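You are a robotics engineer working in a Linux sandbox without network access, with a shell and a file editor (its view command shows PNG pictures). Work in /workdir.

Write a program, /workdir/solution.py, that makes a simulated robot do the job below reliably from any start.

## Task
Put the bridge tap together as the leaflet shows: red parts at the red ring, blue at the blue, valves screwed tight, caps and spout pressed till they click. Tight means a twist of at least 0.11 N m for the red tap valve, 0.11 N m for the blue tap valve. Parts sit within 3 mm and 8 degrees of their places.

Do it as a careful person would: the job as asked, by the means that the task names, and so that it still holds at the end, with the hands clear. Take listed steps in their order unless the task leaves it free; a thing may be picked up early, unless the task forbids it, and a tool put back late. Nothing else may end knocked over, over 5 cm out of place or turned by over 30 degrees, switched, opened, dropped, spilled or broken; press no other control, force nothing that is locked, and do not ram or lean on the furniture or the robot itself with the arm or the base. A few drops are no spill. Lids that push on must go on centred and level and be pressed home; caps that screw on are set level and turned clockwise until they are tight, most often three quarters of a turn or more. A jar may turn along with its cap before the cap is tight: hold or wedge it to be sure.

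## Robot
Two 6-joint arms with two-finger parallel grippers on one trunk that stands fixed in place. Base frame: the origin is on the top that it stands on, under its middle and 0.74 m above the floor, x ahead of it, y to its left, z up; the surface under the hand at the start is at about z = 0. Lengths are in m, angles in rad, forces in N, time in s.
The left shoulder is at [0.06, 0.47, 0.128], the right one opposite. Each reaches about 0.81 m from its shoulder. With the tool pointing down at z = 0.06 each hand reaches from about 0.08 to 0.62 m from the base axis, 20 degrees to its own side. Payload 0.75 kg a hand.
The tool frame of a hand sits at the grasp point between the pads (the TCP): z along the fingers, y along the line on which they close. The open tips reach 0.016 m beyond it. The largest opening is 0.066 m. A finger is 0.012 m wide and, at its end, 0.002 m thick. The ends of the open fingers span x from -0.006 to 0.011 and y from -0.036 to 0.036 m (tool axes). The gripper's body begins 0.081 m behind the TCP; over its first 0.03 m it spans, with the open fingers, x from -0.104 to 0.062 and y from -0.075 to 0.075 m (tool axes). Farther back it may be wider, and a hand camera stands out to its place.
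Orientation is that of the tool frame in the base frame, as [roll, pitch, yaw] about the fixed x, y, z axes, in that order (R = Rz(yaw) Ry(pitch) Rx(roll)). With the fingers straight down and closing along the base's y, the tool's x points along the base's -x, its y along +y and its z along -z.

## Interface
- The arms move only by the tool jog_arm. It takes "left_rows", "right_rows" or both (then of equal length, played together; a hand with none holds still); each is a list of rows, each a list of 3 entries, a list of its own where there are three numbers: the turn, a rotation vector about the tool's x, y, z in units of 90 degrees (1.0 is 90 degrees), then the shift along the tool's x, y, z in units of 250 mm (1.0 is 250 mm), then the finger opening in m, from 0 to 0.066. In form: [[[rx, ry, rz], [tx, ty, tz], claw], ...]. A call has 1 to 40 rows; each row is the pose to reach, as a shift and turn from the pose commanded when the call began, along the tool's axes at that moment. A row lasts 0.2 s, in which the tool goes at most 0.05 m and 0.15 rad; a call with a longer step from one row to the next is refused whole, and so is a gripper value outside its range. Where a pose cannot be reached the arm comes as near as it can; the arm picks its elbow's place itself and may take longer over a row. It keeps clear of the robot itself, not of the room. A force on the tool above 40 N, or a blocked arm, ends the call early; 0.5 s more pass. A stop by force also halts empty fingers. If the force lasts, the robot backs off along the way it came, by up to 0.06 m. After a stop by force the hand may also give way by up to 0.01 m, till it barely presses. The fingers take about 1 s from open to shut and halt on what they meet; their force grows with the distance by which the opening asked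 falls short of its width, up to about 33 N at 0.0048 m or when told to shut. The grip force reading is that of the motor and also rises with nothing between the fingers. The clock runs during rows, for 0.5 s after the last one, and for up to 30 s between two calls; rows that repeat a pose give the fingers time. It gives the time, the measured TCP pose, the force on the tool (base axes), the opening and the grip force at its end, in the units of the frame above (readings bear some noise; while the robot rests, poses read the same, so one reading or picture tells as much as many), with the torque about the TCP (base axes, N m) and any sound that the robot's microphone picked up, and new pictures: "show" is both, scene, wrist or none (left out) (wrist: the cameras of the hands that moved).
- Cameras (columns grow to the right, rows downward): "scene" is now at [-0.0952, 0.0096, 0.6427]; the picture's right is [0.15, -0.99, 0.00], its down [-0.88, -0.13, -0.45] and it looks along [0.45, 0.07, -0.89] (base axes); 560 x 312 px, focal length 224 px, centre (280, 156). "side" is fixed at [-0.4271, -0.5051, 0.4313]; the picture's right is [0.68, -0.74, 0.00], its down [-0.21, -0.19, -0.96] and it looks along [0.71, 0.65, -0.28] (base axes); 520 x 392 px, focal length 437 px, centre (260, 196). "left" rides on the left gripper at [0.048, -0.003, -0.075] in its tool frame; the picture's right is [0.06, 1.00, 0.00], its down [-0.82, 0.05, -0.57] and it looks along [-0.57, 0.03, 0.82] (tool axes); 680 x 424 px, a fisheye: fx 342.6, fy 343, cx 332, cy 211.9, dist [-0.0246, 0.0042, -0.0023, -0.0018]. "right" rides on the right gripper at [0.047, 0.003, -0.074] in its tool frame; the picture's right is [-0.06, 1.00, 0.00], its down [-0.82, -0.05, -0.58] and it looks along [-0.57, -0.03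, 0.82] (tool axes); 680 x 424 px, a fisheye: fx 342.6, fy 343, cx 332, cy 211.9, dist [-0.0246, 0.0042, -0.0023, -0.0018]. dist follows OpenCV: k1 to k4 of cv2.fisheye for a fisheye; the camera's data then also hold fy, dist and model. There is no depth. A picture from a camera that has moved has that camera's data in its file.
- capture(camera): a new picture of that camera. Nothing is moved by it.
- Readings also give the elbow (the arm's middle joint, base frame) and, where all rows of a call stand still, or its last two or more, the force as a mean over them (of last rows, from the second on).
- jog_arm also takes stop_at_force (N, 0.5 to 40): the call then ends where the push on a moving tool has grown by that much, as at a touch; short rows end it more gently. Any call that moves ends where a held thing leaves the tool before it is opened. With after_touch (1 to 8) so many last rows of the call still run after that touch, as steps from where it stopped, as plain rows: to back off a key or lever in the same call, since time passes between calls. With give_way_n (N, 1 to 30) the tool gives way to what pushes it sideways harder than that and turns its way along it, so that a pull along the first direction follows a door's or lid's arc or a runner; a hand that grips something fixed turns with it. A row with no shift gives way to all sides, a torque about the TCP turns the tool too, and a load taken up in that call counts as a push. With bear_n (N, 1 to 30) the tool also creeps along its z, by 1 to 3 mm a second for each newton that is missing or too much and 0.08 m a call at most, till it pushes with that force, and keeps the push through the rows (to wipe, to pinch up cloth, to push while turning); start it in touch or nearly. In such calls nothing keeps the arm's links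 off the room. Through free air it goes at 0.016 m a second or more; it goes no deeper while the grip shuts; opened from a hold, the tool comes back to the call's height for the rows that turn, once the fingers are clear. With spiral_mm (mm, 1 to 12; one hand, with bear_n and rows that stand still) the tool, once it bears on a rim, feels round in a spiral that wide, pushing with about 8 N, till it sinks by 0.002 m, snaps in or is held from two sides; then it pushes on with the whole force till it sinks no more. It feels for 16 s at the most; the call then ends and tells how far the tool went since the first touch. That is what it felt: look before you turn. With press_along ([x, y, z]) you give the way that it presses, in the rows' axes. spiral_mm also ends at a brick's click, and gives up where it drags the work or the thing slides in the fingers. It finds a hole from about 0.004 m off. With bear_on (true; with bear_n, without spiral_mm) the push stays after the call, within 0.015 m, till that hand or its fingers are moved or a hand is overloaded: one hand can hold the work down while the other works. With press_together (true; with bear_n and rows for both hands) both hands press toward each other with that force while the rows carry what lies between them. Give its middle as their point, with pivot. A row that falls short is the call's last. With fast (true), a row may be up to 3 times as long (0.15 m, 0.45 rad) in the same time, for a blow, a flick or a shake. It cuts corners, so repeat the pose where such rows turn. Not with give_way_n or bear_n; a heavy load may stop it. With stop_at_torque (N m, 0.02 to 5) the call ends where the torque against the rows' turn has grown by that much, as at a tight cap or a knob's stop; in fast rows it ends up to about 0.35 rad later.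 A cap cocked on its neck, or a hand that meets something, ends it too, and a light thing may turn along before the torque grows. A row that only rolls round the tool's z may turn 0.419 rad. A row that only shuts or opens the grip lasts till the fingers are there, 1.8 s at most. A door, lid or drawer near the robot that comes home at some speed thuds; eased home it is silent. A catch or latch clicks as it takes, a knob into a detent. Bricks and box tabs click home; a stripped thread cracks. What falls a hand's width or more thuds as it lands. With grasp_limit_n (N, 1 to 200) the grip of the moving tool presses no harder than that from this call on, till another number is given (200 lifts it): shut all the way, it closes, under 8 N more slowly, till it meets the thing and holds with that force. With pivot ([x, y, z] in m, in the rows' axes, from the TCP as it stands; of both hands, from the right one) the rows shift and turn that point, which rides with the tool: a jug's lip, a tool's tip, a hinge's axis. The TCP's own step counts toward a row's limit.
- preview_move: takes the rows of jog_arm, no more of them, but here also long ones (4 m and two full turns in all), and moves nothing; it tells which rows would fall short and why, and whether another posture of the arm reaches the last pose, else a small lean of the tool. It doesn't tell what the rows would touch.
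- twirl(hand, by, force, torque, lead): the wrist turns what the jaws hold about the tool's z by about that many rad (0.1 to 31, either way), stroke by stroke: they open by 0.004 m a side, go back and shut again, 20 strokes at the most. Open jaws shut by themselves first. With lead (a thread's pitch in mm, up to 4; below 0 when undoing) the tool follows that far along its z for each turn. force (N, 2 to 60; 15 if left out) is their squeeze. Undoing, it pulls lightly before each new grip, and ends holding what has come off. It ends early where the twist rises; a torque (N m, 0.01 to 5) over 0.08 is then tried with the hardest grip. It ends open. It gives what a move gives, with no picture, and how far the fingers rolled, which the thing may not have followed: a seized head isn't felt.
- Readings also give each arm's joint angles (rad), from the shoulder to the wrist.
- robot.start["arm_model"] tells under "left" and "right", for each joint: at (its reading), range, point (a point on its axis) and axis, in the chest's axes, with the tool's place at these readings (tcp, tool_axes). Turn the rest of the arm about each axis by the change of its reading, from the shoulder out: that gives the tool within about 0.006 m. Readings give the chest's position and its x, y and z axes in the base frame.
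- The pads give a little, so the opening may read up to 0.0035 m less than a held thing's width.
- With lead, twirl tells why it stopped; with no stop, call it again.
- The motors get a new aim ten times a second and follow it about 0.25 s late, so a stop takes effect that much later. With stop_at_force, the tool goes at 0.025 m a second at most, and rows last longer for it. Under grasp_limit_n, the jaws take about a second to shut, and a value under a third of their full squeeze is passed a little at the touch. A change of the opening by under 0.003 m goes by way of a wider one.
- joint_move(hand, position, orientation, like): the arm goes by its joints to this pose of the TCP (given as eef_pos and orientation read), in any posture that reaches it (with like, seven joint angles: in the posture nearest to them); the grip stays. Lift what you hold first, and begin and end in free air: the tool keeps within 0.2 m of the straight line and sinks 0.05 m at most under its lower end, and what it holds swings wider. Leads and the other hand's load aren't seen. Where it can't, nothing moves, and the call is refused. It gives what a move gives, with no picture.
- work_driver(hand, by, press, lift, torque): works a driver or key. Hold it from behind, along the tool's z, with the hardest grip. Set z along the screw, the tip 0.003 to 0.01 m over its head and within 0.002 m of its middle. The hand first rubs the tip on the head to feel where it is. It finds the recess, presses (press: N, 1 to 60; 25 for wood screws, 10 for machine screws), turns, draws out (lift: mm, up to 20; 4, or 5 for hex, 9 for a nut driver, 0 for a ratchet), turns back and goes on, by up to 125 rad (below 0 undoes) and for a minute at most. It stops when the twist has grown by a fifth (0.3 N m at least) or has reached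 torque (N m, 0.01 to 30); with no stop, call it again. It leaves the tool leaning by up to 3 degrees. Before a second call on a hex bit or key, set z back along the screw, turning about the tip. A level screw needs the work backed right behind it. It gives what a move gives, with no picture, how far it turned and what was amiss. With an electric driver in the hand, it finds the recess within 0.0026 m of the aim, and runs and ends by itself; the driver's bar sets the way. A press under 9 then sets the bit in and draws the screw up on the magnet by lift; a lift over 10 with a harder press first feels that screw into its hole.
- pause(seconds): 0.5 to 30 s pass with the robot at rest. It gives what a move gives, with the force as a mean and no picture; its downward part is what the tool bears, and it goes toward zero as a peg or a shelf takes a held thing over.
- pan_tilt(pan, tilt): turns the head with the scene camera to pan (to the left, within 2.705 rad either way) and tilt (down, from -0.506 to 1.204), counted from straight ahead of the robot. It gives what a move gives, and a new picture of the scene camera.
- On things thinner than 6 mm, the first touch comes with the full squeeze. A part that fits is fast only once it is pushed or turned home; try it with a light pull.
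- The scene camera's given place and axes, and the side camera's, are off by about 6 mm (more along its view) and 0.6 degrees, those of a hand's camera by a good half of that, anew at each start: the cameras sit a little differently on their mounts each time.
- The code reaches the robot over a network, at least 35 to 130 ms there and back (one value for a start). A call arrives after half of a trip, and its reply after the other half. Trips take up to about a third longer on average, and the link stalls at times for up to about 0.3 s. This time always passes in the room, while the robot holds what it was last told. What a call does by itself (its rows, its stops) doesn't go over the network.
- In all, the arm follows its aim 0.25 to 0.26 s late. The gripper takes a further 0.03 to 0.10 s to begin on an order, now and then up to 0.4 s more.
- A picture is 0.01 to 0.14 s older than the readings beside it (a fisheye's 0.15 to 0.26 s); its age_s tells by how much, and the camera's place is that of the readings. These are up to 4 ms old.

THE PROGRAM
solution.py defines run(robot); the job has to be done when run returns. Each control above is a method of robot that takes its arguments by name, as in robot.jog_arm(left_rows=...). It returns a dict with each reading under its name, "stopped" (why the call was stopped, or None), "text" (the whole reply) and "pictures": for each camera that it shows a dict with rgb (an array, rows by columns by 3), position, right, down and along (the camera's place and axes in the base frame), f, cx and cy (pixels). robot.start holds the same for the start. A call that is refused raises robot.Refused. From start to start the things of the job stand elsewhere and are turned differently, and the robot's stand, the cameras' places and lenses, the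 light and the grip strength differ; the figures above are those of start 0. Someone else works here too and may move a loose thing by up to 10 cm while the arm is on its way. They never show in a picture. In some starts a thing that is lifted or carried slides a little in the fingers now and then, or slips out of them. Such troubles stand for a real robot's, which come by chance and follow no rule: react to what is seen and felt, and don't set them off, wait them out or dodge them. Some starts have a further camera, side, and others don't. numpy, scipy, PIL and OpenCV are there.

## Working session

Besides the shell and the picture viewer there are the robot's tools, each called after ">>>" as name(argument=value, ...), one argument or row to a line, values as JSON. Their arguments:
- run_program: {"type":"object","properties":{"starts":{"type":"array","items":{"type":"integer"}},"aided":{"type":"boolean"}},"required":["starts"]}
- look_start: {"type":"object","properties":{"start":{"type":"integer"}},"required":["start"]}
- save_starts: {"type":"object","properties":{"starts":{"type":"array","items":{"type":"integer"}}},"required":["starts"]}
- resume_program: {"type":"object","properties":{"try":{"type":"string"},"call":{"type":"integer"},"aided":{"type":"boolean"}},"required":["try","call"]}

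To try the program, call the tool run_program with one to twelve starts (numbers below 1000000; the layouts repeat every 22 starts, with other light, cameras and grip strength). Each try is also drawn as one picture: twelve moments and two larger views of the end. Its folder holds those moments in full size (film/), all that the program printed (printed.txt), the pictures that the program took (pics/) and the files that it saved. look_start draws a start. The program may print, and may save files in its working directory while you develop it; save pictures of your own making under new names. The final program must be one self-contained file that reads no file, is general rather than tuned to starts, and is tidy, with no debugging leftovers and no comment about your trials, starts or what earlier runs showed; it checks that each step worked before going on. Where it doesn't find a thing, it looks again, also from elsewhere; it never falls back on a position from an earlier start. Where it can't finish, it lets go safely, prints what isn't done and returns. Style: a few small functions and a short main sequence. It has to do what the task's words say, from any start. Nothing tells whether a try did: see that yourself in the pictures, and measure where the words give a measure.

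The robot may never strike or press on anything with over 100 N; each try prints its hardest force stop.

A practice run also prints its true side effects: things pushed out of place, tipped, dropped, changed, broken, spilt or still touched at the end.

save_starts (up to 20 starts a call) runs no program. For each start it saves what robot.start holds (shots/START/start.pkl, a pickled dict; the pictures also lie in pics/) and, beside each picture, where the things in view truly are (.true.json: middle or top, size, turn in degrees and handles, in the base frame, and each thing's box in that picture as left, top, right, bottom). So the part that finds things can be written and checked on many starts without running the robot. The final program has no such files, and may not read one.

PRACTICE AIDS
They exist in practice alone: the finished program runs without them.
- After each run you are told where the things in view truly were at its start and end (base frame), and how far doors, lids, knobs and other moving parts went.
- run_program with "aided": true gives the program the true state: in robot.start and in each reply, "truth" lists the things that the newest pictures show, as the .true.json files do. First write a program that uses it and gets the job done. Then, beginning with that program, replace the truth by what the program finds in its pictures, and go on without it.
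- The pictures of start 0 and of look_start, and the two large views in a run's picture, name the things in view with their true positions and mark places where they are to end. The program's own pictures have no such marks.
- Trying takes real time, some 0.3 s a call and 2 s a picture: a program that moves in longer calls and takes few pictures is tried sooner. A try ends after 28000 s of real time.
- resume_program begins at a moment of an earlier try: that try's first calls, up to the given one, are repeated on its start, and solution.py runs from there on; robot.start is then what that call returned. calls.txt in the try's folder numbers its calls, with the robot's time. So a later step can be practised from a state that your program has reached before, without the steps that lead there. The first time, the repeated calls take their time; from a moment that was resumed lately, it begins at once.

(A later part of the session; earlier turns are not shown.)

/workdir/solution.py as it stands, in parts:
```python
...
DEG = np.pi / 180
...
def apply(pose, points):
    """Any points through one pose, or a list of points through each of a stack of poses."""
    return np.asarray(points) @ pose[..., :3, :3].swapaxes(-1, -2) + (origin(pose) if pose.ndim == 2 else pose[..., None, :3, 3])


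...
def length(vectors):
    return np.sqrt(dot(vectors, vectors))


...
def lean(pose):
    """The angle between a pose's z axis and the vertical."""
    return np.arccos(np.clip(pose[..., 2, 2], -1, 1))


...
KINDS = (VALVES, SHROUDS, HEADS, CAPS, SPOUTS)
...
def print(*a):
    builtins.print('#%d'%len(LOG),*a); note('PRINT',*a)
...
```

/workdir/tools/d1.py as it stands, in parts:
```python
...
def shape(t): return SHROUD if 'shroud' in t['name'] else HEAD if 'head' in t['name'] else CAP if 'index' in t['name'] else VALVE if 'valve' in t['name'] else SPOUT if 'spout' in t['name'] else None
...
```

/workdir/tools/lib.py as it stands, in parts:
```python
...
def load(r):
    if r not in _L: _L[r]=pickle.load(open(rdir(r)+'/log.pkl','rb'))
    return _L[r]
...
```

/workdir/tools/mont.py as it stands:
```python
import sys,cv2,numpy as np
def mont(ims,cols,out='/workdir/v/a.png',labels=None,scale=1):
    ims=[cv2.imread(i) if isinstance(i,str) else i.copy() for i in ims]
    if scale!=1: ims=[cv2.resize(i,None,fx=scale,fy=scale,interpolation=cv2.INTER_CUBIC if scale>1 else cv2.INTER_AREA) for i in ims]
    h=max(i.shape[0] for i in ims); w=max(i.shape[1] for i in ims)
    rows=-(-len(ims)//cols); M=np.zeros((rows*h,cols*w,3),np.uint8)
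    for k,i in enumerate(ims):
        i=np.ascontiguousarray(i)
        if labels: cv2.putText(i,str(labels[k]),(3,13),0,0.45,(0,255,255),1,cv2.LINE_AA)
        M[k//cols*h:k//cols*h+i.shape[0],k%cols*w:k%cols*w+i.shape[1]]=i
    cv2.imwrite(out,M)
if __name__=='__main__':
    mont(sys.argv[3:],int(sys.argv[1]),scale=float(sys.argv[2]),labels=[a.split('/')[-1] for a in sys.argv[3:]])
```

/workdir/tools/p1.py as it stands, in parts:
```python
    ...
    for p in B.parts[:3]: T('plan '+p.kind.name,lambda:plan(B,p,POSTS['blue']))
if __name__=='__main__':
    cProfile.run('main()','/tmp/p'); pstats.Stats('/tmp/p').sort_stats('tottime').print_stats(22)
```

>>> run_program(
  starts=[44,46,47,48,49,50,51,53,57,59,60,63],
  aided=true,
)

```text
start 44: the program ran to its end; ended at 273 s after 133 calls; force stops 0; side effects: none; picture: runs/022_start44/film.png
truly, at the start (base frame, m): bridge tap body middle [0.146, 0.053, 0.047], turned -87.0 degrees; valve shroud middle [0.224, 0.405, 0.022], turned -171.0 degrees; cross head middle [0.395, 0.165, 0.01], turned -121.0 degrees; valve shroud middle [0.309, 0.101, 0.013], turned 78.0 degrees; cross head middle [0.239, 0.546, 0.01], turned 67.0 degrees; red tap valve middle [0.463, 0.338, 0.05], turned 130.0 degrees; red index cap middle [0.273, -0.093, 0.008], turned 113.0 degrees; blue tap valve middle [0.324, 0.258, 0.05], turned 72.0 degrees; blue index cap middle [0.346, -0.204, 0.017], turned 106.0 degrees; swan neck spout middle [0.325, -0.292, 0.102], turned -87.0 degrees; bridge tap parts board middle [0.325, 0.375, 0.021], turned -90.0 degrees; bridge tap parts board middle [0.281, -0.254, 0.05], turned -87.0 degrees; bridge tap leaflet middle [0.607, 0.0, 0.133], turned -90.0 degrees
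truly, at the end (base frame, m): bridge tap body middle [0.146, 0.053, 0.047], turned -87.0 degrees; valve shroud middle [0.224, 0.405, 0.022], turned -171.0 degrees; cross head middle [0.395, 0.165, 0.01], turned -121.0 degrees; valve shroud middle [0.309, 0.101, 0.013], turned 78.0 degrees; cross head middle [0.239, 0.546, 0.01], turned 67.0 degrees; red tap valve middle [0.463, 0.338, 0.05], turned 130.0 degrees; red index cap middle [0.273, -0.093, 0.008], turned 113.0 degrees; blue tap valve middle [0.324, 0.258, 0.05], turned 72.0 degrees; blue index cap middle [0.346, -0.204, 0.017], turned 106.0 degrees; swan neck spout middle [0.325, -0.292, 0.102], turned -87.0 degrees; bridge tap parts board middle [0.325, 0.375, 0.021], turned -90.0 degrees; brown spares box left lid wing middle [0.439, -0.609, 0.002], turned to 0.0 degrees (shut 90.0, open 0.0); bridge tap parts board middle [0.281, -0.254, 0.05], turned -87.0 degrees; brown spares box tuck flap middle [0.56, -0.518, 0.002], turned to -0.0 degrees (shut 90.0, open 0.0); brown spares box left back ear middle [0.425, -0.708, 0.002], turned to 0.0 degrees (shut 90.0, open 0.0); brown spares box lid middle [0.56, -0.611, 0.002], turned to -0.0 degrees (shut 90.0, open 0.0)
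truly, parts that move: brown spares box left lid wing turns from 90 (shut) to 0 (open) degrees: 0 at the start, 0 to 0 on the way, 0 at the end; brown spares box tuck flap turns from 90 (shut) to 0 (open) degrees: -0 at the start, -0 to -0 on the way, -0 at the end; brown spares box lid turns from 90 (shut) to 0 (open) degrees: -0 at the start, -0 to -0 on the way, -0 at the end; brown spares box left back ear turns from 90 (shut) to 0 (open) degrees: 0 at the start, 0 to 0 on the way, 0 at the end
#73 ['gspout', 'bcap', 'rcap', 'gshroud', 'gcross head', 'bvalve', 'rvalve', 'gshroud', 'gcross head']

start 46: the program ran to its end; ended at 236 s after 132 calls; force stops 0; side effects: none; picture: runs/022_start46/film.png
truly, at the start (base frame, m): bridge tap body middle [0.278, -0.064, 0.047], turned -24.0 degrees; valve shroud middle [0.387, 0.389, 0.022], turned -14.0 degrees; cross head middle [0.195, 0.296, 0.019], turned 119.0 degrees; valve shroud middle [0.22, 0.383, 0.022], turned 16.0 degrees; cross head middle [0.558, 0.324, 0.01], turned -26.0 degrees; red tap valve middle [0.473, 0.216, 0.05], turned 40.0 degrees; red index cap middle [0.256, -0.309, 0.017], turned -169.0 degrees; blue tap valve middle [0.425, 0.128, 0.041], turned 41.0 degrees; blue index cap middle [0.331, -0.239, 0.017], turned 148.0 degrees; swan neck spout middle [0.367, -0.375, 0.102], turned -90.0 degrees; bridge tap parts board middle [0.325, 0.275, 0.021], turned -90.0 degrees; bridge tap parts board middle [0.325, -0.335, 0.05], turned -90.0 degrees; bridge tap leaflet middle [0.606, -0.061, 0.133], turned -84.0 degrees
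truly, at the end (base frame, m): bridge tap body middle [0.278, -0.064, 0.047], turned -24.0 degrees; valve shroud middle [0.387, 0.389, 0.022], turned -14.0 degrees; cross head middle [0.195, 0.296, 0.019], turned 119.0 degrees; valve shroud middle [0.22, 0.383, 0.022], turned 16.0 degrees; cross head middle [0.558, 0.324, 0.01], turned -26.0 degrees; red tap valve middle [0.473, 0.216, 0.05], turned 40.0 degrees; red index cap middle [0.256, -0.309, 0.017], turned -169.0 degrees; blue tap valve middle [0.425, 0.128, 0.041], turned 41.0 degrees; blue index cap middle [0.331, -0.239, 0.017], turned 148.0 degrees; swan neck spout middle [0.367, -0.375, 0.102], turned -90.0 degrees; bridge tap parts board middle [0.325, -0.335, 0.05], turned -90.0 degrees; bridge tap parts board middle [0.325, 0.275, 0.021], turned -90.0 degrees; brown spares box left lid wing middle [0.439, -0.709, 0.002], turned to 0.0 degrees (shut 90.0, open 0.0); brown spares box tuck flap middle [0.56, -0.618, 0.002], turned to -0.0 degrees (shut 90.0, open 0.0)
truly, parts that move: brown spares box left lid wing turns from 90 (shut) to 0 (open) degrees: 0 at the start, 0 to 0 on the way, 0 at the end; brown spares box tuck flap turns from 90 (shut) to 0 (open) degrees: -0 at the start, -0 to -0 on the way, -0 at the end; brown spares box lid turns from 90 (shut) to 0 (open) degrees: -0 at the start, -0 to -0 on the way, -0 at the end
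#72 ['gspout', 'rcap', 'bcap', 'bvalve', 'rvalve', 'gcross head', 'gshroud', 'gshroud']

start 47: the program ran to its end; ended at 242 s after 128 calls; force stops 0; side effects: none; picture: runs/022_start47/film.png
truly, at the start (base frame, m): bridge tap body middle [0.274, 0.048, 0.047], turned -2.0 degrees; valve shroud middle [0.411, 0.17, 0.013], turned 93.0 degrees; cross head middle [0.332, 0.358, 0.019], turned -30.0 degrees; valve shroud middle [0.299, 0.179, 0.013], turned 154.0 degrees; cross head middle [0.137, 0.203, 0.01], turned 50.0 degrees; red tap valve middle [0.501, 0.413, 0.041], turned 144.0 degrees; red index cap middle [0.168, -0.145, 0.017], turned -165.0 degrees; blue tap valve middle [0.372, 0.276, 0.053], turned -99.0 degrees; blue index cap middle [0.467, -0.109, 0.008], turned 167.0 degrees; swan neck spout middle [0.292, -0.262, 0.102], turned -84.0 degrees; bridge tap parts board middle [0.246, -0.227, 0.05], turned -84.0 degrees; bridge tap leaflet middle [0.623, 0.064, 0.133], turned -93.0 degrees; bridge tap parts board middle [0.325, 0.375, 0.021], turned -90.0 degrees
truly, at the end (base frame, m): bridge tap body middle [0.274, 0.048, 0.047], turned -2.0 degrees; valve shroud middle [0.411, 0.17, 0.013], turned 93.0 degrees; cross head middle [0.332, 0.358, 0.019], turned -30.0 degrees; valve shroud middle [0.299, 0.179, 0.013], turned 154.0 degrees; cross head middle [0.137, 0.203, 0.01], turned 50.0 degrees; red tap valve middle [0.501, 0.413, 0.041], turned 144.0 degrees; red index cap middle [0.168, -0.145, 0.017], turned -165.0 degrees; blue tap valve middle [0.372, 0.276, 0.053], turned -99.0 degrees; blue index cap middle [0.467, -0.109, 0.008], turned 167.0 degrees; swan neck spout middle [0.292, -0.262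, 0.102], turned -84.0 degrees; bridge tap parts board middle [0.325, 0.375, 0.021], turned -90.0 degrees; brown spares box left lid wing middle [0.439, -0.609, 0.002], turned to 0.0 degrees (shut 90.0, open 0.0); bridge tap parts board middle [0.246, -0.227, 0.05], turned -84.0 degrees; brown spares box tuck flap middle [0.56, -0.518, 0.002], turned to -0.0 degrees (shut 90.0, open 0.0); brown spares box left back ear middle [0.425, -0.708, 0.002], turned to 0.0 degrees (shut 90.0, open 0.0); brown spares box lid middle [0.56, -0.611, 0.002], turned to -0.0 degrees (shut 90.0, open 0.0)
truly, parts that move: brown spares box left lid wing turns from 90 (shut) to 0 (open) degrees: 0 at the start, 0 to 0 on the way, 0 at the end; brown spares box tuck flap turns from 90 (shut) to 0 (open) degrees: -0 at the start, -0 to -0 on the way, -0 at the end; brown spares box left back ear turns from 90 (shut) to 0 (open) degrees: 0 at the start, 0 to 0 on the way, 0 at the end; brown spares box lid turns from 90 (shut) to 0 (open) degrees: -0 at the start, -0 to -0 on the way, -0 at the end
#68 ['gspout', 'rcap', 'bcap', 'gshroud', 'gshroud', 'gcross head', 'bvalve', 'gcross head', 'rvalve']

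start 48: the program ran to its end; ended at 259 s after 136 calls; force stops 0; side effects: none; picture: runs/022_start48/film.png
truly, at the start (base frame, m): bridge tap body middle [0.275, -0.027, 0.047], turned -140.0 degrees; valve shroud middle [0.347, 0.3, 0.022], turned 61.0 degrees; cross head middle [0.514, 0.408, 0.01], turned 90.0 degrees; valve shroud middle [0.34, 0.187, 0.022], turned -15.0 degrees; cross head middle [0.163, 0.266, 0.014], turned -65.0 degrees; red tap valve middle [0.45, 0.255, 0.05], turned 88.0 degrees; red index cap middle [0.262, -0.218, 0.017], turned -66.0 degrees; blue tap valve middle [0.504, 0.214, 0.041], turned 36.0 degrees; blue index cap middle [0.36, -0.306, 0.017], turned 68.0 degrees; swan neck spout middle [0.338, -0.372, 0.102], turned -86.0 degrees; bridge tap parts board middle [0.325, 0.275, 0.021], turned -90.0 degrees; bridge tap leaflet middle [0.614, -0.061, 0.133], turned -81.0 degrees; bridge tap parts board middle [0.294, -0.334, 0.05], turned -86.0 degrees
truly, at the end (base frame, m): bridge tap body middle [0.275, -0.027, 0.047], turned -140.0 degrees; valve shroud middle [0.347, 0.3, 0.022], turned 61.0 degrees; cross head middle [0.514, 0.408, 0.01], turned 90.0 degrees; valve shroud middle [0.34, 0.187, 0.022], turned -15.0 degrees; cross head middle [0.163, 0.266, 0.014], turned -65.0 degrees; red tap valve middle [0.45, 0.255, 0.05], turned 88.0 degrees; red index cap middle [0.262, -0.218, 0.017], turned -66.0 degrees; blue tap valve middle [0.504, 0.214, 0.041], turned 36.0 degrees; blue index cap middle [0.36, -0.306, 0.017], turned 68.0 degrees; swan neck spout middle [0.338, -0.372, 0.102], turned -86.0 degrees; bridge tap parts board middle [0.294, -0.334, 0.05], turned -86.0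 degrees; bridge tap parts board middle [0.325, 0.275, 0.021], turned -90.0 degrees; brown spares box left lid wing middle [0.439, -0.709, 0.002], turned to 0.0 degrees (shut 90.0, open 0.0); brown spares box tuck flap middle [0.56, -0.618, 0.002], turned to -0.0 degrees (shut 90.0, open 0.0)
truly, parts that move: brown spares box left lid wing turns from 90 (shut) to 0 (open) degrees: 0 at the start, 0 to 0 on the way, 0 at the end; brown spares box tuck flap turns from 90 (shut) to 0 (open) degrees: -0 at the start, -0 to -0 on the way, -0 at the end; brown spares box lid turns from 90 (shut) to 0 (open) degrees: -0 at the start, -0 to -0 on the way, -0 at the end
#76 ['gspout', 'bcap', 'rcap', 'gshroud', 'bvalve', 'gcross head', 'rvalve', 'gshroud', 'gcross head']

start 49: the program ran to its end; ended at 230 s after 128 calls; force stops 0; side effects: none; picture: runs/022_start49/film.png
truly, at the start (base frame, m): bridge tap body middle [0.256, -0.034, 0.047], turned -94.0 degrees; valve shroud middle [0.332, 0.195, 0.022], turned 139.0 degrees; cross head middle [0.318, 0.396, 0.019], turned -94.0 degrees; valve shroud middle [0.236, 0.358, 0.022], turned 162.0 degrees; cross head middle [0.236, 0.16, 0.019], turned 71.0 degrees; red tap valve middle [0.497, 0.277, 0.041], turned 138.0 degrees; red index cap middle [0.208, -0.213, 0.017], turned -41.0 degrees; blue tap valve middle [0.442, 0.105, 0.041], turned 167.0 degrees; blue index cap middle [0.437, -0.159, 0.008], turned 86.0 degrees; swan neck spout middle [0.329, -0.394, 0.102], turned -98.0 degrees; bridge tap parts board middle [0.325, 0.275, 0.021], turned -90.0 degrees; bridge tap leaflet middle [0.596, -0.037, 0.133], turned -87.0 degrees; bridge tap parts board middle [0.293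, -0.348, 0.05], turned -98.0 degrees
truly, at the end (base frame, m): bridge tap body middle [0.256, -0.034, 0.047], turned -94.0 degrees; valve shroud middle [0.332, 0.195, 0.022], turned 139.0 degrees; cross head middle [0.318, 0.396, 0.019], turned -94.0 degrees; valve shroud middle [0.236, 0.358, 0.022], turned 162.0 degrees; cross head middle [0.236, 0.16, 0.019], turned 71.0 degrees; red tap valve middle [0.497, 0.277, 0.041], turned 138.0 degrees; red index cap middle [0.208, -0.213, 0.017], turned -41.0 degrees; blue tap valve middle [0.442, 0.105, 0.041], turned 167.0 degrees; blue index cap middle [0.437, -0.159, 0.008], turned 86.0 degrees; swan neck spout middle [0.329, -0.394, 0.102], turned -98.0 degrees; bridge tap parts board middle [0.293, -0.348, 0.05], turned -98.0 degrees; bridge tap parts board middle [0.325, 0.275, 0.021], turned -90.0 degrees; brown spares box left lid wing middle [0.439, -0.709, 0.002], turned to 0.0 degrees (shut 90.0, open 0.0); brown spares box tuck flap middle [0.56, -0.618, 0.002], turned to -0.0 degrees (shut 90.0, open 0.0)
truly, parts that move: brown spares box left lid wing turns from 90 (shut) to 0 (open) degrees: 0 at the start, 0 to 0 on the way, 0 at the end; brown spares box tuck flap turns from 90 (shut) to 0 (open) degrees: -0 at the start, -0 to -0 on the way, -0 at the end; brown spares box lid turns from 90 (shut) to 0 (open) degrees: -0 at the start, -0 to -0 on the way, -0 at the end
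#68 ['gspout', 'rcap', 'bcap', 'bvalve', 'gcross head', 'gshroud', 'rvalve', 'gshroud', 'gcross head']

start 50: the program ran to its end; ended at 261 s after 136 calls; force stops 0; side effects: none; picture: runs/022_start50/film.png
truly, at the start (base frame, m): bridge tap body middle [0.285, -0.012, 0.047], turned -93.0 degrees; valve shroud middle [0.443, 0.097, 0.013], turned 113.0 degrees; cross head middle [0.195, 0.269, 0.019], turned -68.0 degrees; valve shroud middle [0.104, 0.119, 0.013], turned 103.0 degrees; cross head middle [0.366, 0.447, 0.014], turned -129.0 degrees; red tap valve middle [0.379, 0.354, 0.054], turned -88.0 degrees; red index cap middle [0.267, -0.35, 0.017], turned 161.0 degrees; blue tap valve middle [0.434, 0.322, 0.05], turned -33.0 degrees; blue index cap middle [0.43, -0.307, 0.017], turned 5.0 degrees; swan neck spout middle [0.324, -0.399, 0.102], turned -97.0 degrees; bridge tap parts board middle [0.301, 0.306, 0.021], turned -88.0 degrees; bridge tap leaflet middle [0.599, -0.103, 0.133], turned -92.0 degrees; bridge tap parts board middle [0.287, -0.355, 0.05], turned -97.0 degrees
truly, at the end (base frame, m): bridge tap body middle [0.285, -0.012, 0.047], turned -93.0 degrees; valve shroud middle [0.443, 0.097, 0.013], turned 113.0 degrees; cross head middle [0.195, 0.269, 0.019], turned -68.0 degrees; valve shroud middle [0.104, 0.119, 0.013], turned 103.0 degrees; cross head middle [0.366, 0.447, 0.014], turned -129.0 degrees; red tap valve middle [0.379, 0.354, 0.054], turned -88.0 degrees; red index cap middle [0.267, -0.35, 0.017], turned 161.0 degrees; blue tap valve middle [0.434, 0.322, 0.05], turned -33.0 degrees; blue index cap middle [0.43, -0.307, 0.017], turned 5.0 degrees; swan neck spout middle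 [0.324, -0.399, 0.102], turned -97.0 degrees; bridge tap parts board middle [0.287, -0.355, 0.05], turned -97.0 degrees; bridge tap parts board middle [0.301, 0.306, 0.021], turned -88.0 degrees; brown spares box left lid wing middle [0.439, -0.709, 0.002], turned to 0.0 degrees (shut 90.0, open 0.0); brown spares box tuck flap middle [0.56, -0.618, 0.002], turned to -0.0 degrees (shut 90.0, open 0.0)
truly, parts that move: brown spares box left lid wing turns from 90 (shut) to 0 (open) degrees: 0 at the start, 0 to 0 on the way, 0 at the end; brown spares box tuck flap turns from 90 (shut) to 0 (open) degrees: -0 at the start, -0 to -0 on the way, -0 at the end; brown spares box lid turns from 90 (shut) to 0 (open) degrees: -0 at the start, -0 to -0 on the way, -0 at the end
#76 ['gspout', 'rcap', 'bcap', 'gshroud', 'gshroud', 'gcross head', 'bvalve', 'rvalve', 'gcross head']

start 51: the program ran to its end; ended at 238 s after 128 calls; force stops 0; side effects: none; picture: runs/022_start51/film.png
truly, at the start (base frame, m): bridge tap body middle [0.213, 0.03, 0.047], turned 117.0 degrees; valve shroud middle [0.221, 0.482, 0.013], turned -63.0 degrees; cross head middle [0.293, 0.392, 0.019], turned -153.0 degrees; valve shroud middle [0.086, 0.282, 0.013], turned -162.0 degrees; cross head middle [0.505, 0.342, 0.01], turned 80.0 degrees; red tap valve middle [0.377, 0.429, 0.05], turned 36.0 degrees; red index cap middle [0.196, -0.354, 0.017], turned 122.0 degrees; blue tap valve middle [0.369, 0.259, 0.053], turned -14.0 degrees; blue index cap middle [0.352, -0.296, 0.017], turned 10.0 degrees; swan neck spout middle [0.339, -0.341, 0.102], turned -79.0 degrees; bridge tap parts board middle [0.325, 0.325, 0.021], turned -90.0 degrees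; bridge tap parts board middle [0.29, -0.31, 0.05], turned -79.0 degrees; bridge tap leaflet middle [0.618, -0.026, 0.133], turned -95.0 degrees
truly, at the end (base frame, m): bridge tap body middle [0.213, 0.03, 0.047], turned 117.0 degrees; valve shroud middle [0.221, 0.482, 0.013], turned -63.0 degrees; cross head middle [0.293, 0.392, 0.019], turned -153.0 degrees; valve shroud middle [0.086, 0.282, 0.013], turned -162.0 degrees; cross head middle [0.505, 0.342, 0.01], turned 80.0 degrees; red tap valve middle [0.377, 0.429, 0.05], turned 36.0 degrees; red index cap middle [0.196, -0.354, 0.017], turned 122.0 degrees; blue tap valve middle [0.369, 0.259, 0.053], turned -14.0 degrees; blue index cap middle [0.352, -0.296, 0.017], turned 10.0 degrees; swan neck spout middle [0.339, -0.341, 0.102], turned -79.0 degrees; bridge tap parts board middle [0.325, 0.325, 0.021], turned -90.0 degrees; bridge tap parts board middle [0.29, -0.31, 0.05], turned -79.0 degrees; brown spares box left lid wing middle [0.439, -0.659, 0.002], turned to 0.0 degrees (shut 90.0, open 0.0); brown spares box tuck flap middle [0.56, -0.568, 0.002], turned to -0.0 degrees (shut 90.0, open 0.0); brown spares box left back ear middle [0.425, -0.758, 0.002], turned to 0.0 degrees (shut 90.0, open 0.0); brown spares box lid middle [0.56, -0.661, 0.002], turned to -0.0 degrees (shut 90.0, open 0.0)
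truly, parts that move: brown spares box left lid wing turns from 90 (shut) to 0 (open) degrees: 0 at the start, 0 to 0 on the way, 0 at the end; brown spares box tuck flap turns from 90 (shut) to 0 (open) degrees: -0 at the start, -0 to -0 on the way, -0 at the end; brown spares box lid turns from 90 (shut) to 0 (open) degrees: -0 at the start, -0 to -0 on the way, -0 at the end; brown spares box left back ear turns from 90 (shut) to 0 (open) degrees: 0 at the start, 0 to 0 on the way, 0 at the end
#68 ['gspout', 'rcap', 'bcap', 'bvalve', 'gshroud', 'gcross head', 'rvalve', 'gshroud']

start 53: the program ran to its end; ended at 250 s after 132 calls; force stops 0; side effects: none; picture: runs/022_start53/film.png
truly, at the start (base frame, m): bridge tap body middle [0.224, -0.026, 0.047], turned -149.0 degrees; valve shroud middle [0.483, 0.245, 0.02], turned -129.0 degrees; cross head middle [0.277, 0.396, 0.019], turned 54.0 degrees; valve shroud middle [0.066, 0.278, 0.013], turned -131.0 degrees; cross head middle [0.198, 0.184, 0.019], turned 138.0 degrees; red tap valve middle [0.444, 0.321, 0.05], turned 1.0 degrees; red index cap middle [0.268, -0.203, 0.008], turned 33.0 degrees; blue tap valve middle [0.369, 0.242, 0.053], turned 20.0 degrees; blue index cap middle [0.447, -0.314, 0.017], turned 106.0 degrees; swan neck spout middle [0.385, -0.42, 0.102], turned -88.0 degrees; bridge tap parts board middle [0.325, 0.275, 0.021], turned -90.0 degrees; bridge tap leaflet middle [0.615, -0.019, 0.133], turned -92.0 degrees; bridge tap parts board middle [0.342, -0.382, 0.05], turned -88.0 degrees
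truly, at the end (base frame, m): bridge tap body middle [0.224, -0.026, 0.047], turned -149.0 degrees; valve shroud middle [0.483, 0.245, 0.02], turned -129.0 degrees; cross head middle [0.277, 0.396, 0.019], turned 54.0 degrees; valve shroud middle [0.066, 0.278, 0.013], turned -131.0 degrees; cross head middle [0.198, 0.184, 0.019], turned 138.0 degrees; red tap valve middle [0.444, 0.321, 0.05], turned 1.0 degrees; red index cap middle [0.268, -0.203, 0.008], turned 33.0 degrees; blue tap valve middle [0.369, 0.242, 0.053], turned 20.0 degrees; blue index cap middle [0.447, -0.314, 0.017], turned 106.0 degrees; swan neck spout middle [0.385, -0.42, 0.102], turned -88.0 degrees; bridge tap parts board middle [0.342, -0.382, 0.05], turned -88.0 degrees; bridge tap parts board middle [0.325, 0.275, 0.021], turned -90.0 degrees; brown spares box left lid wing middle [0.439, -0.709, 0.002], turned to 0.0 degrees (shut 90.0, open 0.0); brown spares box tuck flap middle [0.56, -0.618, 0.002], turned to -0.0 degrees (shut 90.0, open 0.0)
truly, parts that move: brown spares box left lid wing turns from 90 (shut) to 0 (open) degrees: 0 at the start, 0 to 0 on the way, 0 at the end; brown spares box tuck flap turns from 90 (shut) to 0 (open) degrees: -0 at the start, -0 to -0 on the way, -0 at the end; brown spares box lid turns from 90 (shut) to 0 (open) degrees: -0 at the start, -0 to -0 on the way, -0 at the end
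#72 ['gspout', 'bcap', 'rcap', 'gcross head', 'gshroud', 'gshroud', 'rvalve', 'gcross head']

start 57: the program ran to its end; ended at 260 s after 140 calls; force stops 0; side effects: none; picture: runs/022_start57/film.png
truly, at the start (base frame, m): bridge tap body middle [0.263, -0.034, 0.047], turned -122.0 degrees; valve shroud middle [0.335, 0.376, 0.022], turned 25.0 degrees; cross head middle [0.058, 0.308, 0.01], turned -28.0 degrees; valve shroud middle [0.399, 0.393, 0.022], turned 128.0 degrees; cross head middle [0.11, 0.195, 0.01], turned -82.0 degrees; red tap valve middle [0.473, 0.367, 0.05], turned -89.0 degrees; red index cap middle [0.311, -0.36, 0.017], turned -35.0 degrees; blue tap valve middle [0.422, 0.17, 0.05], turned -13.0 degrees; blue index cap middle [0.359, -0.327, 0.017], turned 176.0 degrees; swan neck spout middle [0.324, -0.419, 0.102], turned -98.0 degrees; bridge tap parts board middle [0.288, -0.374, 0.05], turned -98.0 degrees; bridge tap parts board middle [0.325, 0.275, 0.021], turned -90.0 degrees; bridge tap leaflet middle [0.614, -0.1, 0.133], turned -84.0 degrees
truly, at the end (base frame, m): bridge tap body middle [0.263, -0.034, 0.047], turned -122.0 degrees; valve shroud middle [0.335, 0.376, 0.022], turned 25.0 degrees; cross head middle [0.058, 0.308, 0.01], turned -28.0 degrees; valve shroud middle [0.399, 0.393, 0.022], turned 128.0 degrees; cross head middle [0.11, 0.195, 0.01], turned -82.0 degrees; red tap valve middle [0.473, 0.367, 0.05], turned -89.0 degrees; red index cap middle [0.311, -0.36, 0.017], turned -35.0 degrees; blue tap valve middle [0.422, 0.17, 0.05], turned -13.0 degrees; blue index cap middle [0.359, -0.327, 0.017], turned 176.0 degrees; swan neck spout middle [0.324, -0.419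, 0.102], turned -98.0 degrees; bridge tap parts board middle [0.288, -0.374, 0.05], turned -98.0 degrees; bridge tap parts board middle [0.325, 0.275, 0.021], turned -90.0 degrees; brown spares box left lid wing middle [0.439, -0.709, 0.002], turned to 0.0 degrees (shut 90.0, open 0.0); brown spares box tuck flap middle [0.56, -0.618, 0.002], turned to -0.0 degrees (shut 90.0, open 0.0)
truly, parts that move: brown spares box left lid wing turns from 90 (shut) to 0 (open) degrees: 0 at the start, 0 to 0 on the way, 0 at the end; brown spares box tuck flap turns from 90 (shut) to 0 (open) degrees: -0 at the start, -0 to -0 on the way, -0 at the end; brown spares box lid turns from 90 (shut) to 0 (open) degrees: -0 at the start, -0 to -0 on the way, -0 at the end
#80 ['gspout', 'rcap', 'bcap', 'bvalve', 'gshroud', 'rvalve', 'gshroud']

start 59: the program ran to its end; ended at 240 s after 132 calls; force stops 0; side effects: none; picture: runs/022_start59/film.png
truly, at the start (base frame, m): bridge tap body middle [0.249, 0.109, 0.047], turned -91.0 degrees; valve shroud middle [0.101, 0.342, 0.013], turned 37.0 degrees; cross head middle [0.21, 0.504, 0.019], turned 134.0 degrees; valve shroud middle [0.31, 0.307, 0.022], turned -48.0 degrees; cross head middle [0.18, 0.308, 0.019], turned 4.0 degrees; red tap valve middle [0.545, 0.496, 0.011], turned -102.0 degrees; red index cap middle [0.208, -0.098, 0.017], turned -67.0 degrees; blue tap valve middle [0.395, 0.28, 0.041], turned 38.0 degrees; blue index cap middle [0.341, -0.227, 0.017], turned -159.0 degrees; swan neck spout middle [0.326, -0.27, 0.102], turned -99.0 degrees; brown spares box left lid wing middle [0.439, -0.559, 0.002], turned to 0.0 degrees (shut 90.0, open 0.0); brown spares box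 tuck flap middle [0.56, -0.468, 0.002], turned to -0.0 degrees (shut 90.0, open 0.0); brown spares box lid middle [0.56, -0.561, 0.002], turned to -0.0 degrees (shut 90.0, open 0.0); brown spares box left back ear middle [0.425, -0.658, 0.002], turned to 0.0 degrees (shut 90.0, open 0.0); bridge tap parts board middle [0.325, 0.425, 0.021], turned -90.0 degrees; brown spares box back wall middle [0.56, -0.657, 0.002], turned to -0.0 degrees (shut 90.0, open 0.0)
truly, at the end (base frame, m): bridge tap body middle [0.249, 0.109, 0.047], turned -91.0 degrees; valve shroud middle [0.101, 0.342, 0.013], turned 37.0 degrees; cross head middle [0.21, 0.504, 0.019], turned 134.0 degrees; valve shroud middle [0.31, 0.307, 0.022], turned -48.0 degrees; cross head middle [0.18, 0.308, 0.019], turned 4.0 degrees; red tap valve middle [0.545, 0.496, 0.011], turned -102.0 degrees; red index cap middle [0.208, -0.098, 0.017], turned -67.0 degrees; blue tap valve middle [0.395, 0.28, 0.041], turned 38.0 degrees; blue index cap middle [0.341, -0.227, 0.017], turned -159.0 degrees; swan neck spout middle [0.326, -0.27, 0.102], turned -99.0 degrees; bridge tap parts board middle [0.325, 0.425, 0.021], turned -90.0 degrees; brown spares box left lid wing middle [0.439, -0.559, 0.002], turned to 0.0 degrees (shut 90.0, open 0.0); brown spares box left back ear middle [0.425, -0.658, 0.002], turned to 0.0 degrees (shut 90.0, open 0.0); bridge tap parts board middle [0.291, -0.224, 0.05], turned -99.0 degrees; brown spares box tuck flap middle [0.56, -0.468, 0.002], turned to -0.0 degrees (shut 90.0, open 0.0); blue hinge carton middle [0.23, -0.73, 0.01], turned 86.0 degrees
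truly, parts that move: brown spares box left lid wing turns from 90 (shut) to 0 (open) degrees: 0 at the start, 0 to 0 on the way, 0 at the end; brown spares box tuck flap turns from 90 (shut) to 0 (open) degrees: -0 at the start, -0 to -0 on the way, -0 at the end; brown spares box lid turns from 90 (shut) to 0 (open) degrees: -0 at the start, -0 to -0 on the way, -0 at the end; brown spares box left back ear turns from 90 (shut) to 0 (open) degrees: 0 at the start, 0 to 0 on the way, 0 at the end; brown spares box back wall turns from 90 (shut) to 0 (open) degrees: -0 at the start, -0 to -0 on the way, -0 at the end
#72 ['gspout', 'bcap', 'rcap', 'bvalve', 'gcross head', 'gshroud', 'rvalve', 'gcross head']

start 60: the program ran to its end; ended at 238 s after 132 calls; force stops 0; side effects: none; picture: runs/022_start60/film.png
truly, at the start (base frame, m): bridge tap body middle [0.231, -0.033, 0.047], turned -10.0 degrees; valve shroud middle [0.326, 0.264, 0.022], turned -2.0 degrees; cross head middle [0.486, 0.267, 0.014], turned -130.0 degrees; valve shroud middle [0.157, 0.262, 0.018], turned 174.0 degrees; cross head middle [0.063, 0.279, 0.01], turned 27.0 degrees; red tap valve middle [0.313, 0.341, 0.05], turned 23.0 degrees; red index cap middle [0.197, -0.315, 0.017], turned -127.0 degrees; blue tap valve middle [0.405, 0.172, 0.053], turned -76.0 degrees; blue index cap middle [0.361, -0.288, 0.017], turned -145.0 degrees; swan neck spout middle [0.359, -0.403, 0.102], turned -92.0 degrees; bridge tap parts board middle [0.325, 0.275, 0.021], turned -90.0 degrees; bridge tap parts board middle [0.319, -0.362, 0.05], turned -92.0 degrees; bridge tap leaflet middle [0.613, -0.045, 0.133], turned -97.0 degrees
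truly, at the end (base frame, m): bridge tap body middle [0.231, -0.033, 0.047], turned -10.0 degrees; valve shroud middle [0.326, 0.264, 0.022], turned -2.0 degrees; cross head middle [0.486, 0.267, 0.014], turned -130.0 degrees; valve shroud middle [0.157, 0.262, 0.018], turned 174.0 degrees; cross head middle [0.063, 0.279, 0.01], turned 27.0 degrees; red tap valve middle [0.313, 0.341, 0.05], turned 23.0 degrees; red index cap middle [0.197, -0.315, 0.017], turned -127.0 degrees; blue tap valve middle [0.405, 0.172, 0.053], turned -76.0 degrees; blue index cap middle [0.361, -0.288, 0.017], turned -145.0 degrees; swan neck spout middle [0.359, -0.403, 0.102], turned -92.0 degrees; bridge tap parts board middle [0.319, -0.362, 0.05], turned -92.0 degrees; bridge tap parts board middle [0.325, 0.275, 0.021], turned -90.0 degrees; brown spares box left lid wing middle [0.439, -0.709, 0.002], turned to 0.0 degrees (shut 90.0, open 0.0); brown spares box tuck flap middle [0.56, -0.618, 0.002], turned to -0.0 degrees (shut 90.0, open 0.0)
truly, parts that move: brown spares box left lid wing turns from 90 (shut) to 0 (open) degrees: 0 at the start, 0 to 0 on the way, 0 at the end; brown spares box tuck flap turns from 90 (shut) to 0 (open) degrees: -0 at the start, -0 to -0 on the way, -0 at the end; brown spares box lid turns from 90 (shut) to 0 (open) degrees: -0 at the start, -0 to -0 on the way, -0 at the end
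#72 ['gspout', 'rcap', 'bcap', 'bvalve', 'gshroud', 'gshroud', 'gcross head', 'gcross head', 'rvalve']

start 63: the program ran to its end; ended at 246 s after 132 calls; force stops 0; side effects: none; picture: runs/022_start63/film.png
truly, at the start (base frame, m): bridge tap body middle [0.244, 0.063, 0.047], turned -33.0 degrees; valve shroud middle [0.346, 0.377, 0.022], turned 76.0 degrees; cross head middle [0.251, 0.477, 0.019], turned 130.0 degrees; valve shroud middle [0.49, 0.448, 0.018], turned -55.0 degrees; cross head middle [0.094, 0.321, 0.01], turned 112.0 degrees; red tap valve middle [0.462, 0.375, 0.05], turned 104.0 degrees; red index cap middle [0.266, -0.139, 0.017], turned 151.0 degrees; blue tap valve middle [0.449, 0.26, 0.05], turned 158.0 degrees; blue index cap middle [0.478, -0.218, 0.009], turned -58.0 degrees; swan neck spout middle [0.336, -0.27, 0.102], turned -90.0 degrees; bridge tap parts board middle [0.325, 0.375, 0.021], turned -90.0 degrees; bridge tap parts board middle [0.295, -0.23, 0.05], turned -90.0 degrees; bridge tap leaflet middle [0.622, 0.078, 0.133], turned -89.0 degrees
truly, at the end (base frame, m): bridge tap body middle [0.244, 0.063, 0.047], turned -33.0 degrees; valve shroud middle [0.346, 0.377, 0.022], turned 76.0 degrees; cross head middle [0.251, 0.477, 0.019], turned 130.0 degrees; valve shroud middle [0.49, 0.448, 0.018], turned -55.0 degrees; cross head middle [0.094, 0.321, 0.01], turned 112.0 degrees; red tap valve middle [0.462, 0.375, 0.05], turned 104.0 degrees; red index cap middle [0.266, -0.139, 0.017], turned 151.0 degrees; blue tap valve middle [0.449, 0.26, 0.05], turned 158.0 degrees; blue index cap middle [0.478, -0.218, 0.009], turned -58.0 degrees; swan neck spout middle [0.336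, -0.27, 0.102], turned -90.0 degrees; bridge tap parts board middle [0.325, 0.375, 0.021], turned -90.0 degrees; brown spares box left lid wing middle [0.439, -0.609, 0.002], turned to 0.0 degrees (shut 90.0, open 0.0); bridge tap parts board middle [0.295, -0.23, 0.05], turned -90.0 degrees; brown spares box tuck flap middle [0.56, -0.518, 0.002], turned to -0.0 degrees (shut 90.0, open 0.0); brown spares box left back ear middle [0.425, -0.708, 0.002], turned to 0.0 degrees (shut 90.0, open 0.0); brown spares box lid middle [0.56, -0.611, 0.002], turned to -0.0 degrees (shut 90.0, open 0.0)
truly, parts that move: brown spares box left lid wing turns from 90 (shut) to 0 (open) degrees: 0 at the start, 0 to 0 on the way, 0 at the end; brown spares box tuck flap turns from 90 (shut) to 0 (open) degrees: -0 at the start, -0 to -0 on the way, -0 at the end; brown spares box left back ear turns from 90 (shut) to 0 (open) degrees: 0 at the start, 0 to 0 on the way, 0 at the end; brown spares box lid turns from 90 (shut) to 0 (open) degrees: -0 at the start, -0 to -0 on the way, -0 at the end
  return _methods._mean(a, axis=axis, dtype=dtype,
  ret = um.true_divide(
#72 ['gspout', 'bcap', 'rcap', 'bvalve', 'gcross head', 'gshroud', 'rvalve', 'gshroud', 'gcross head']
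```

```bash
pkill top; grep -A4 "PID USER" /tmp/top.txt | cut -c1-140 | sed -n 20,34p; grep "^top\|^MiB Mem" /tmp/top.txt | cut -c1-90 | sed -n '5,10p'; cd /workdir; for d in runs/022*; do echo $d $(stat -c %y $d/solution.py | cut -c12-19) $(stat -c %y $d/log.pkl | cut -c12-19) $(tail -1 $d/out.txt); done; cat > tools/r1.py <<'E'
from lib import *
TN={'valve':'tap valve','shroud':'shroud','cross head':'cross head','cap':'index cap','spout':'spout'}
def things(r):
    T={}
    for _,_,o in load(r)['log']:
        for t in o.get('truth') or []:
            if any(n in t['name'] for n in TN.values()) and not any(k[0]==t['name'] and length(np.subtract(k[1],t['centre']))<.005 for k in T): T[(t['name'],tuple(t['centre']))]=t
    return list(T.values())
if __name__=='__main__':
  for d in sorted(glob.glob(f'/workdir/runs/{sys.argv[1]}_*')):
    T=things(d); out=[]
    for n,c,p in load(d)['keep']['parts']:
        K=[k for k in KINDS if k.name==n][0]; m=apply(p,K.shape.middle); t=min([t for t in things(d) if TN[n] in t['name']],key=lambda t:length(m-t['centre']))
        e=(m-t['centre'])*1e3; out.append('%s %.0f/%+.0f'%(n[-4:],length(e[:2]),e[2])+(' lean%.0f/%d'%(lean(p)/DEG,t['tilt']) if max(lean(p)/DEG,t['tilt'])>3 else ''))
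        T=[x for x in T if x['centre']!=t['centre']]
    print(d[-3:],'; '.join(out),'MISSING',[(t['name'],t['centre']) for t in T])
E
cd tools; python3 r1.py 022
```

```text
  676 root      20   0       0      0      0 I   0.3   0.0   1:00.27 [kdamond.0]
    1 root      10 -10   65636  13460  10052 S   0.2   0.3   0:55.39 /process_api --firecracker-init --addr 0.0.0.0:2024 --max-ws-buffer-siz
 4660 root      20   0       0      0      0 I   0.0   0.0   0:00.32 [kworker/0:2-virtio_vsock]
--
  PID USER      PR  NI    VIRT    RES    SHR S  %CPU  %MEM     TIME+ COMMAND
  676 root      20   0       0      0      0 I   0.4   0.0   1:00.39 [kdamond.0]
    1 root      10 -10   65636  13460  10052 S   0.3   0.3   0:55.47 /process_api --firecracker-init --addr 0.0.0.0:2024 --max-ws-buffer-siz
    2 root      20   0       0      0      0 S   0.0   0.0   0:00.00 [kthreadd]
--
  PID USER      PR  NI    VIRT    RES    SHR S  %CPU  %MEM     TIME+ COMMAND
    1 root      10 -10   67340  14928  10052 S   0.3   0.4   0:55.56 /process_api --firecracker-init --addr 0.0.0.0:2024 --max-ws-buffer-siz
top - 05:24:11 up  3:41,  0 users,  load average: 0.13, 0.28, 0.41
MiB Mem :   3984.7 total,   3527.4 free,    324.7 used,    359.8 buff/cache     
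top - 05:24:41 up  3:41,  0 users,  load average: 0.08, 0.25, 0.40
MiB Mem :   3984.7 total,   3542.5 free,    318.0 used,    351.4 buff/cache     
top - 05:25:11 up  3:42,  0 users,  load average: 0.05, 0.23, 0.38
MiB Mem :   3984.7 total,   3708.5 free,    310.1 used,    180.2 buff/cache     
runs/022_start44 05:27:31 05:35:19 cpu 96.097355033
runs/022_start46 05:26:42 05:33:44 cpu 66.45010681699999
runs/022_start47 05:27:21 05:34:31 cpu 75.099957644
runs/022_start48 05:25:45 05:33:50 cpu 78.847629885
runs/022_start49 05:26:39 05:34:06 cpu 72.752581294
runs/022_start50 05:26:40 05:34:09 cpu 74.94886463099999
runs/022_start51 05:27:34 05:34:24 cpu 69.253973677
runs/022_start53 05:26:32 05:33:51 cpu 73.072319214
runs/022_start57 05:25:38 05:33:13 cpu 66.546310518
runs/022_start59 05:25:42 05:33:22 cpu 71.008204215
runs/022_start60 05:27:34 05:34:31 cpu 70.98635520100001
runs/022_start63 05:25:46 05:33:27 cpu 75.947554881
t44 pout 10/+1; cap 10/+2; cap 8/+1; roud 8/+1; head 8/+2; alve 7/-1; alve 8/-0; roud 6/-2; head 5/+0 MISSING []
t46 pout 3/-1; cap 4/+1; cap 5/+1; alve 5/+4; alve 5/+3; head 4/+6; roud 4/+6; roud 4/+4 MISSING [('cross head', [0.558, 0.324, 0.01])]
t47 pout 5/-3; cap 3/-2; cap 3/+1; roud 5/+2; roud 2/+2; head 1/+4; alve 3/-0 lean5/6; head 5/+3; alve 6/+1 MISSING []
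t48 pout 8/-1; cap 6/+1; cap 3/+1; roud 6/+1; alve 6/+1; head 5/+2 lean31/29; alve 7/+0; roud 5/-4 lean179/0; head 6/+1 MISSING []
t49 pout 4/-0; cap 1/+3; cap 3/+2; alve 2/-0; head 1/+2; roud 1/+0; alve 2/-1; roud 1/-1; head 1/-1 MISSING []
t50 pout 6/-0; cap 6/-0; cap 6/+1; roud 5/-1; roud 2/-1; head 4/+1; alve 5/-1; alve 6/-1; head 6/+1 lean28/27 MISSING []
t51 pout 6/-3; cap 4/-1; cap 6/-1; alve 2/+1 lean5/5; roud 1/+4; head 3/+3; alve 4/+1; roud 1/+3 MISSING [('cross head', [0.505, 0.342, 0.01])]
t53 pout 4/+1; cap 3/+3; cap 3/+2; head 4/+2; roud 5/-0 lean25/25; roud 2/+1; alve 5/-2; head 6/+1 MISSING [('blue tap valve', [0.369, 0.242, 0.053])]
t57 pout 8/-0; cap 8/-0; cap 9/+2; alve 5/+4; roud 4/+4; alve 5/+2; roud 6/+4 MISSING [('cross head', [0.058, 0.308, 0.01]), ('cross head', [0.11, 0.195, 0.01])]
t59 pout 3/+1; cap 3/+2; cap 3/+1; alve 7/-1; head 6/+1; roud 7/-1; alve 9/+0 lean92/90; head 9/-1 MISSING [('valve shroud', [0.101, 0.342, 0.013])]
t60 pout 6/-1; cap 6/-1; cap 6/+2; alve 7/-2 lean6/6; roud 5/+1 lean17/15; roud 7/+0; head 11/-1 lean35/33; head 3/+3; alve 9/-0 MISSING []
t63 pout 2/-2; cap 4/-0 lean139/137; cap 3/-0; alve 10/+0; head 6/+6; roud 10/+3; alve 11/+0; roud 13/-1 lean0/18; head 11/+5 MISSING []
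```

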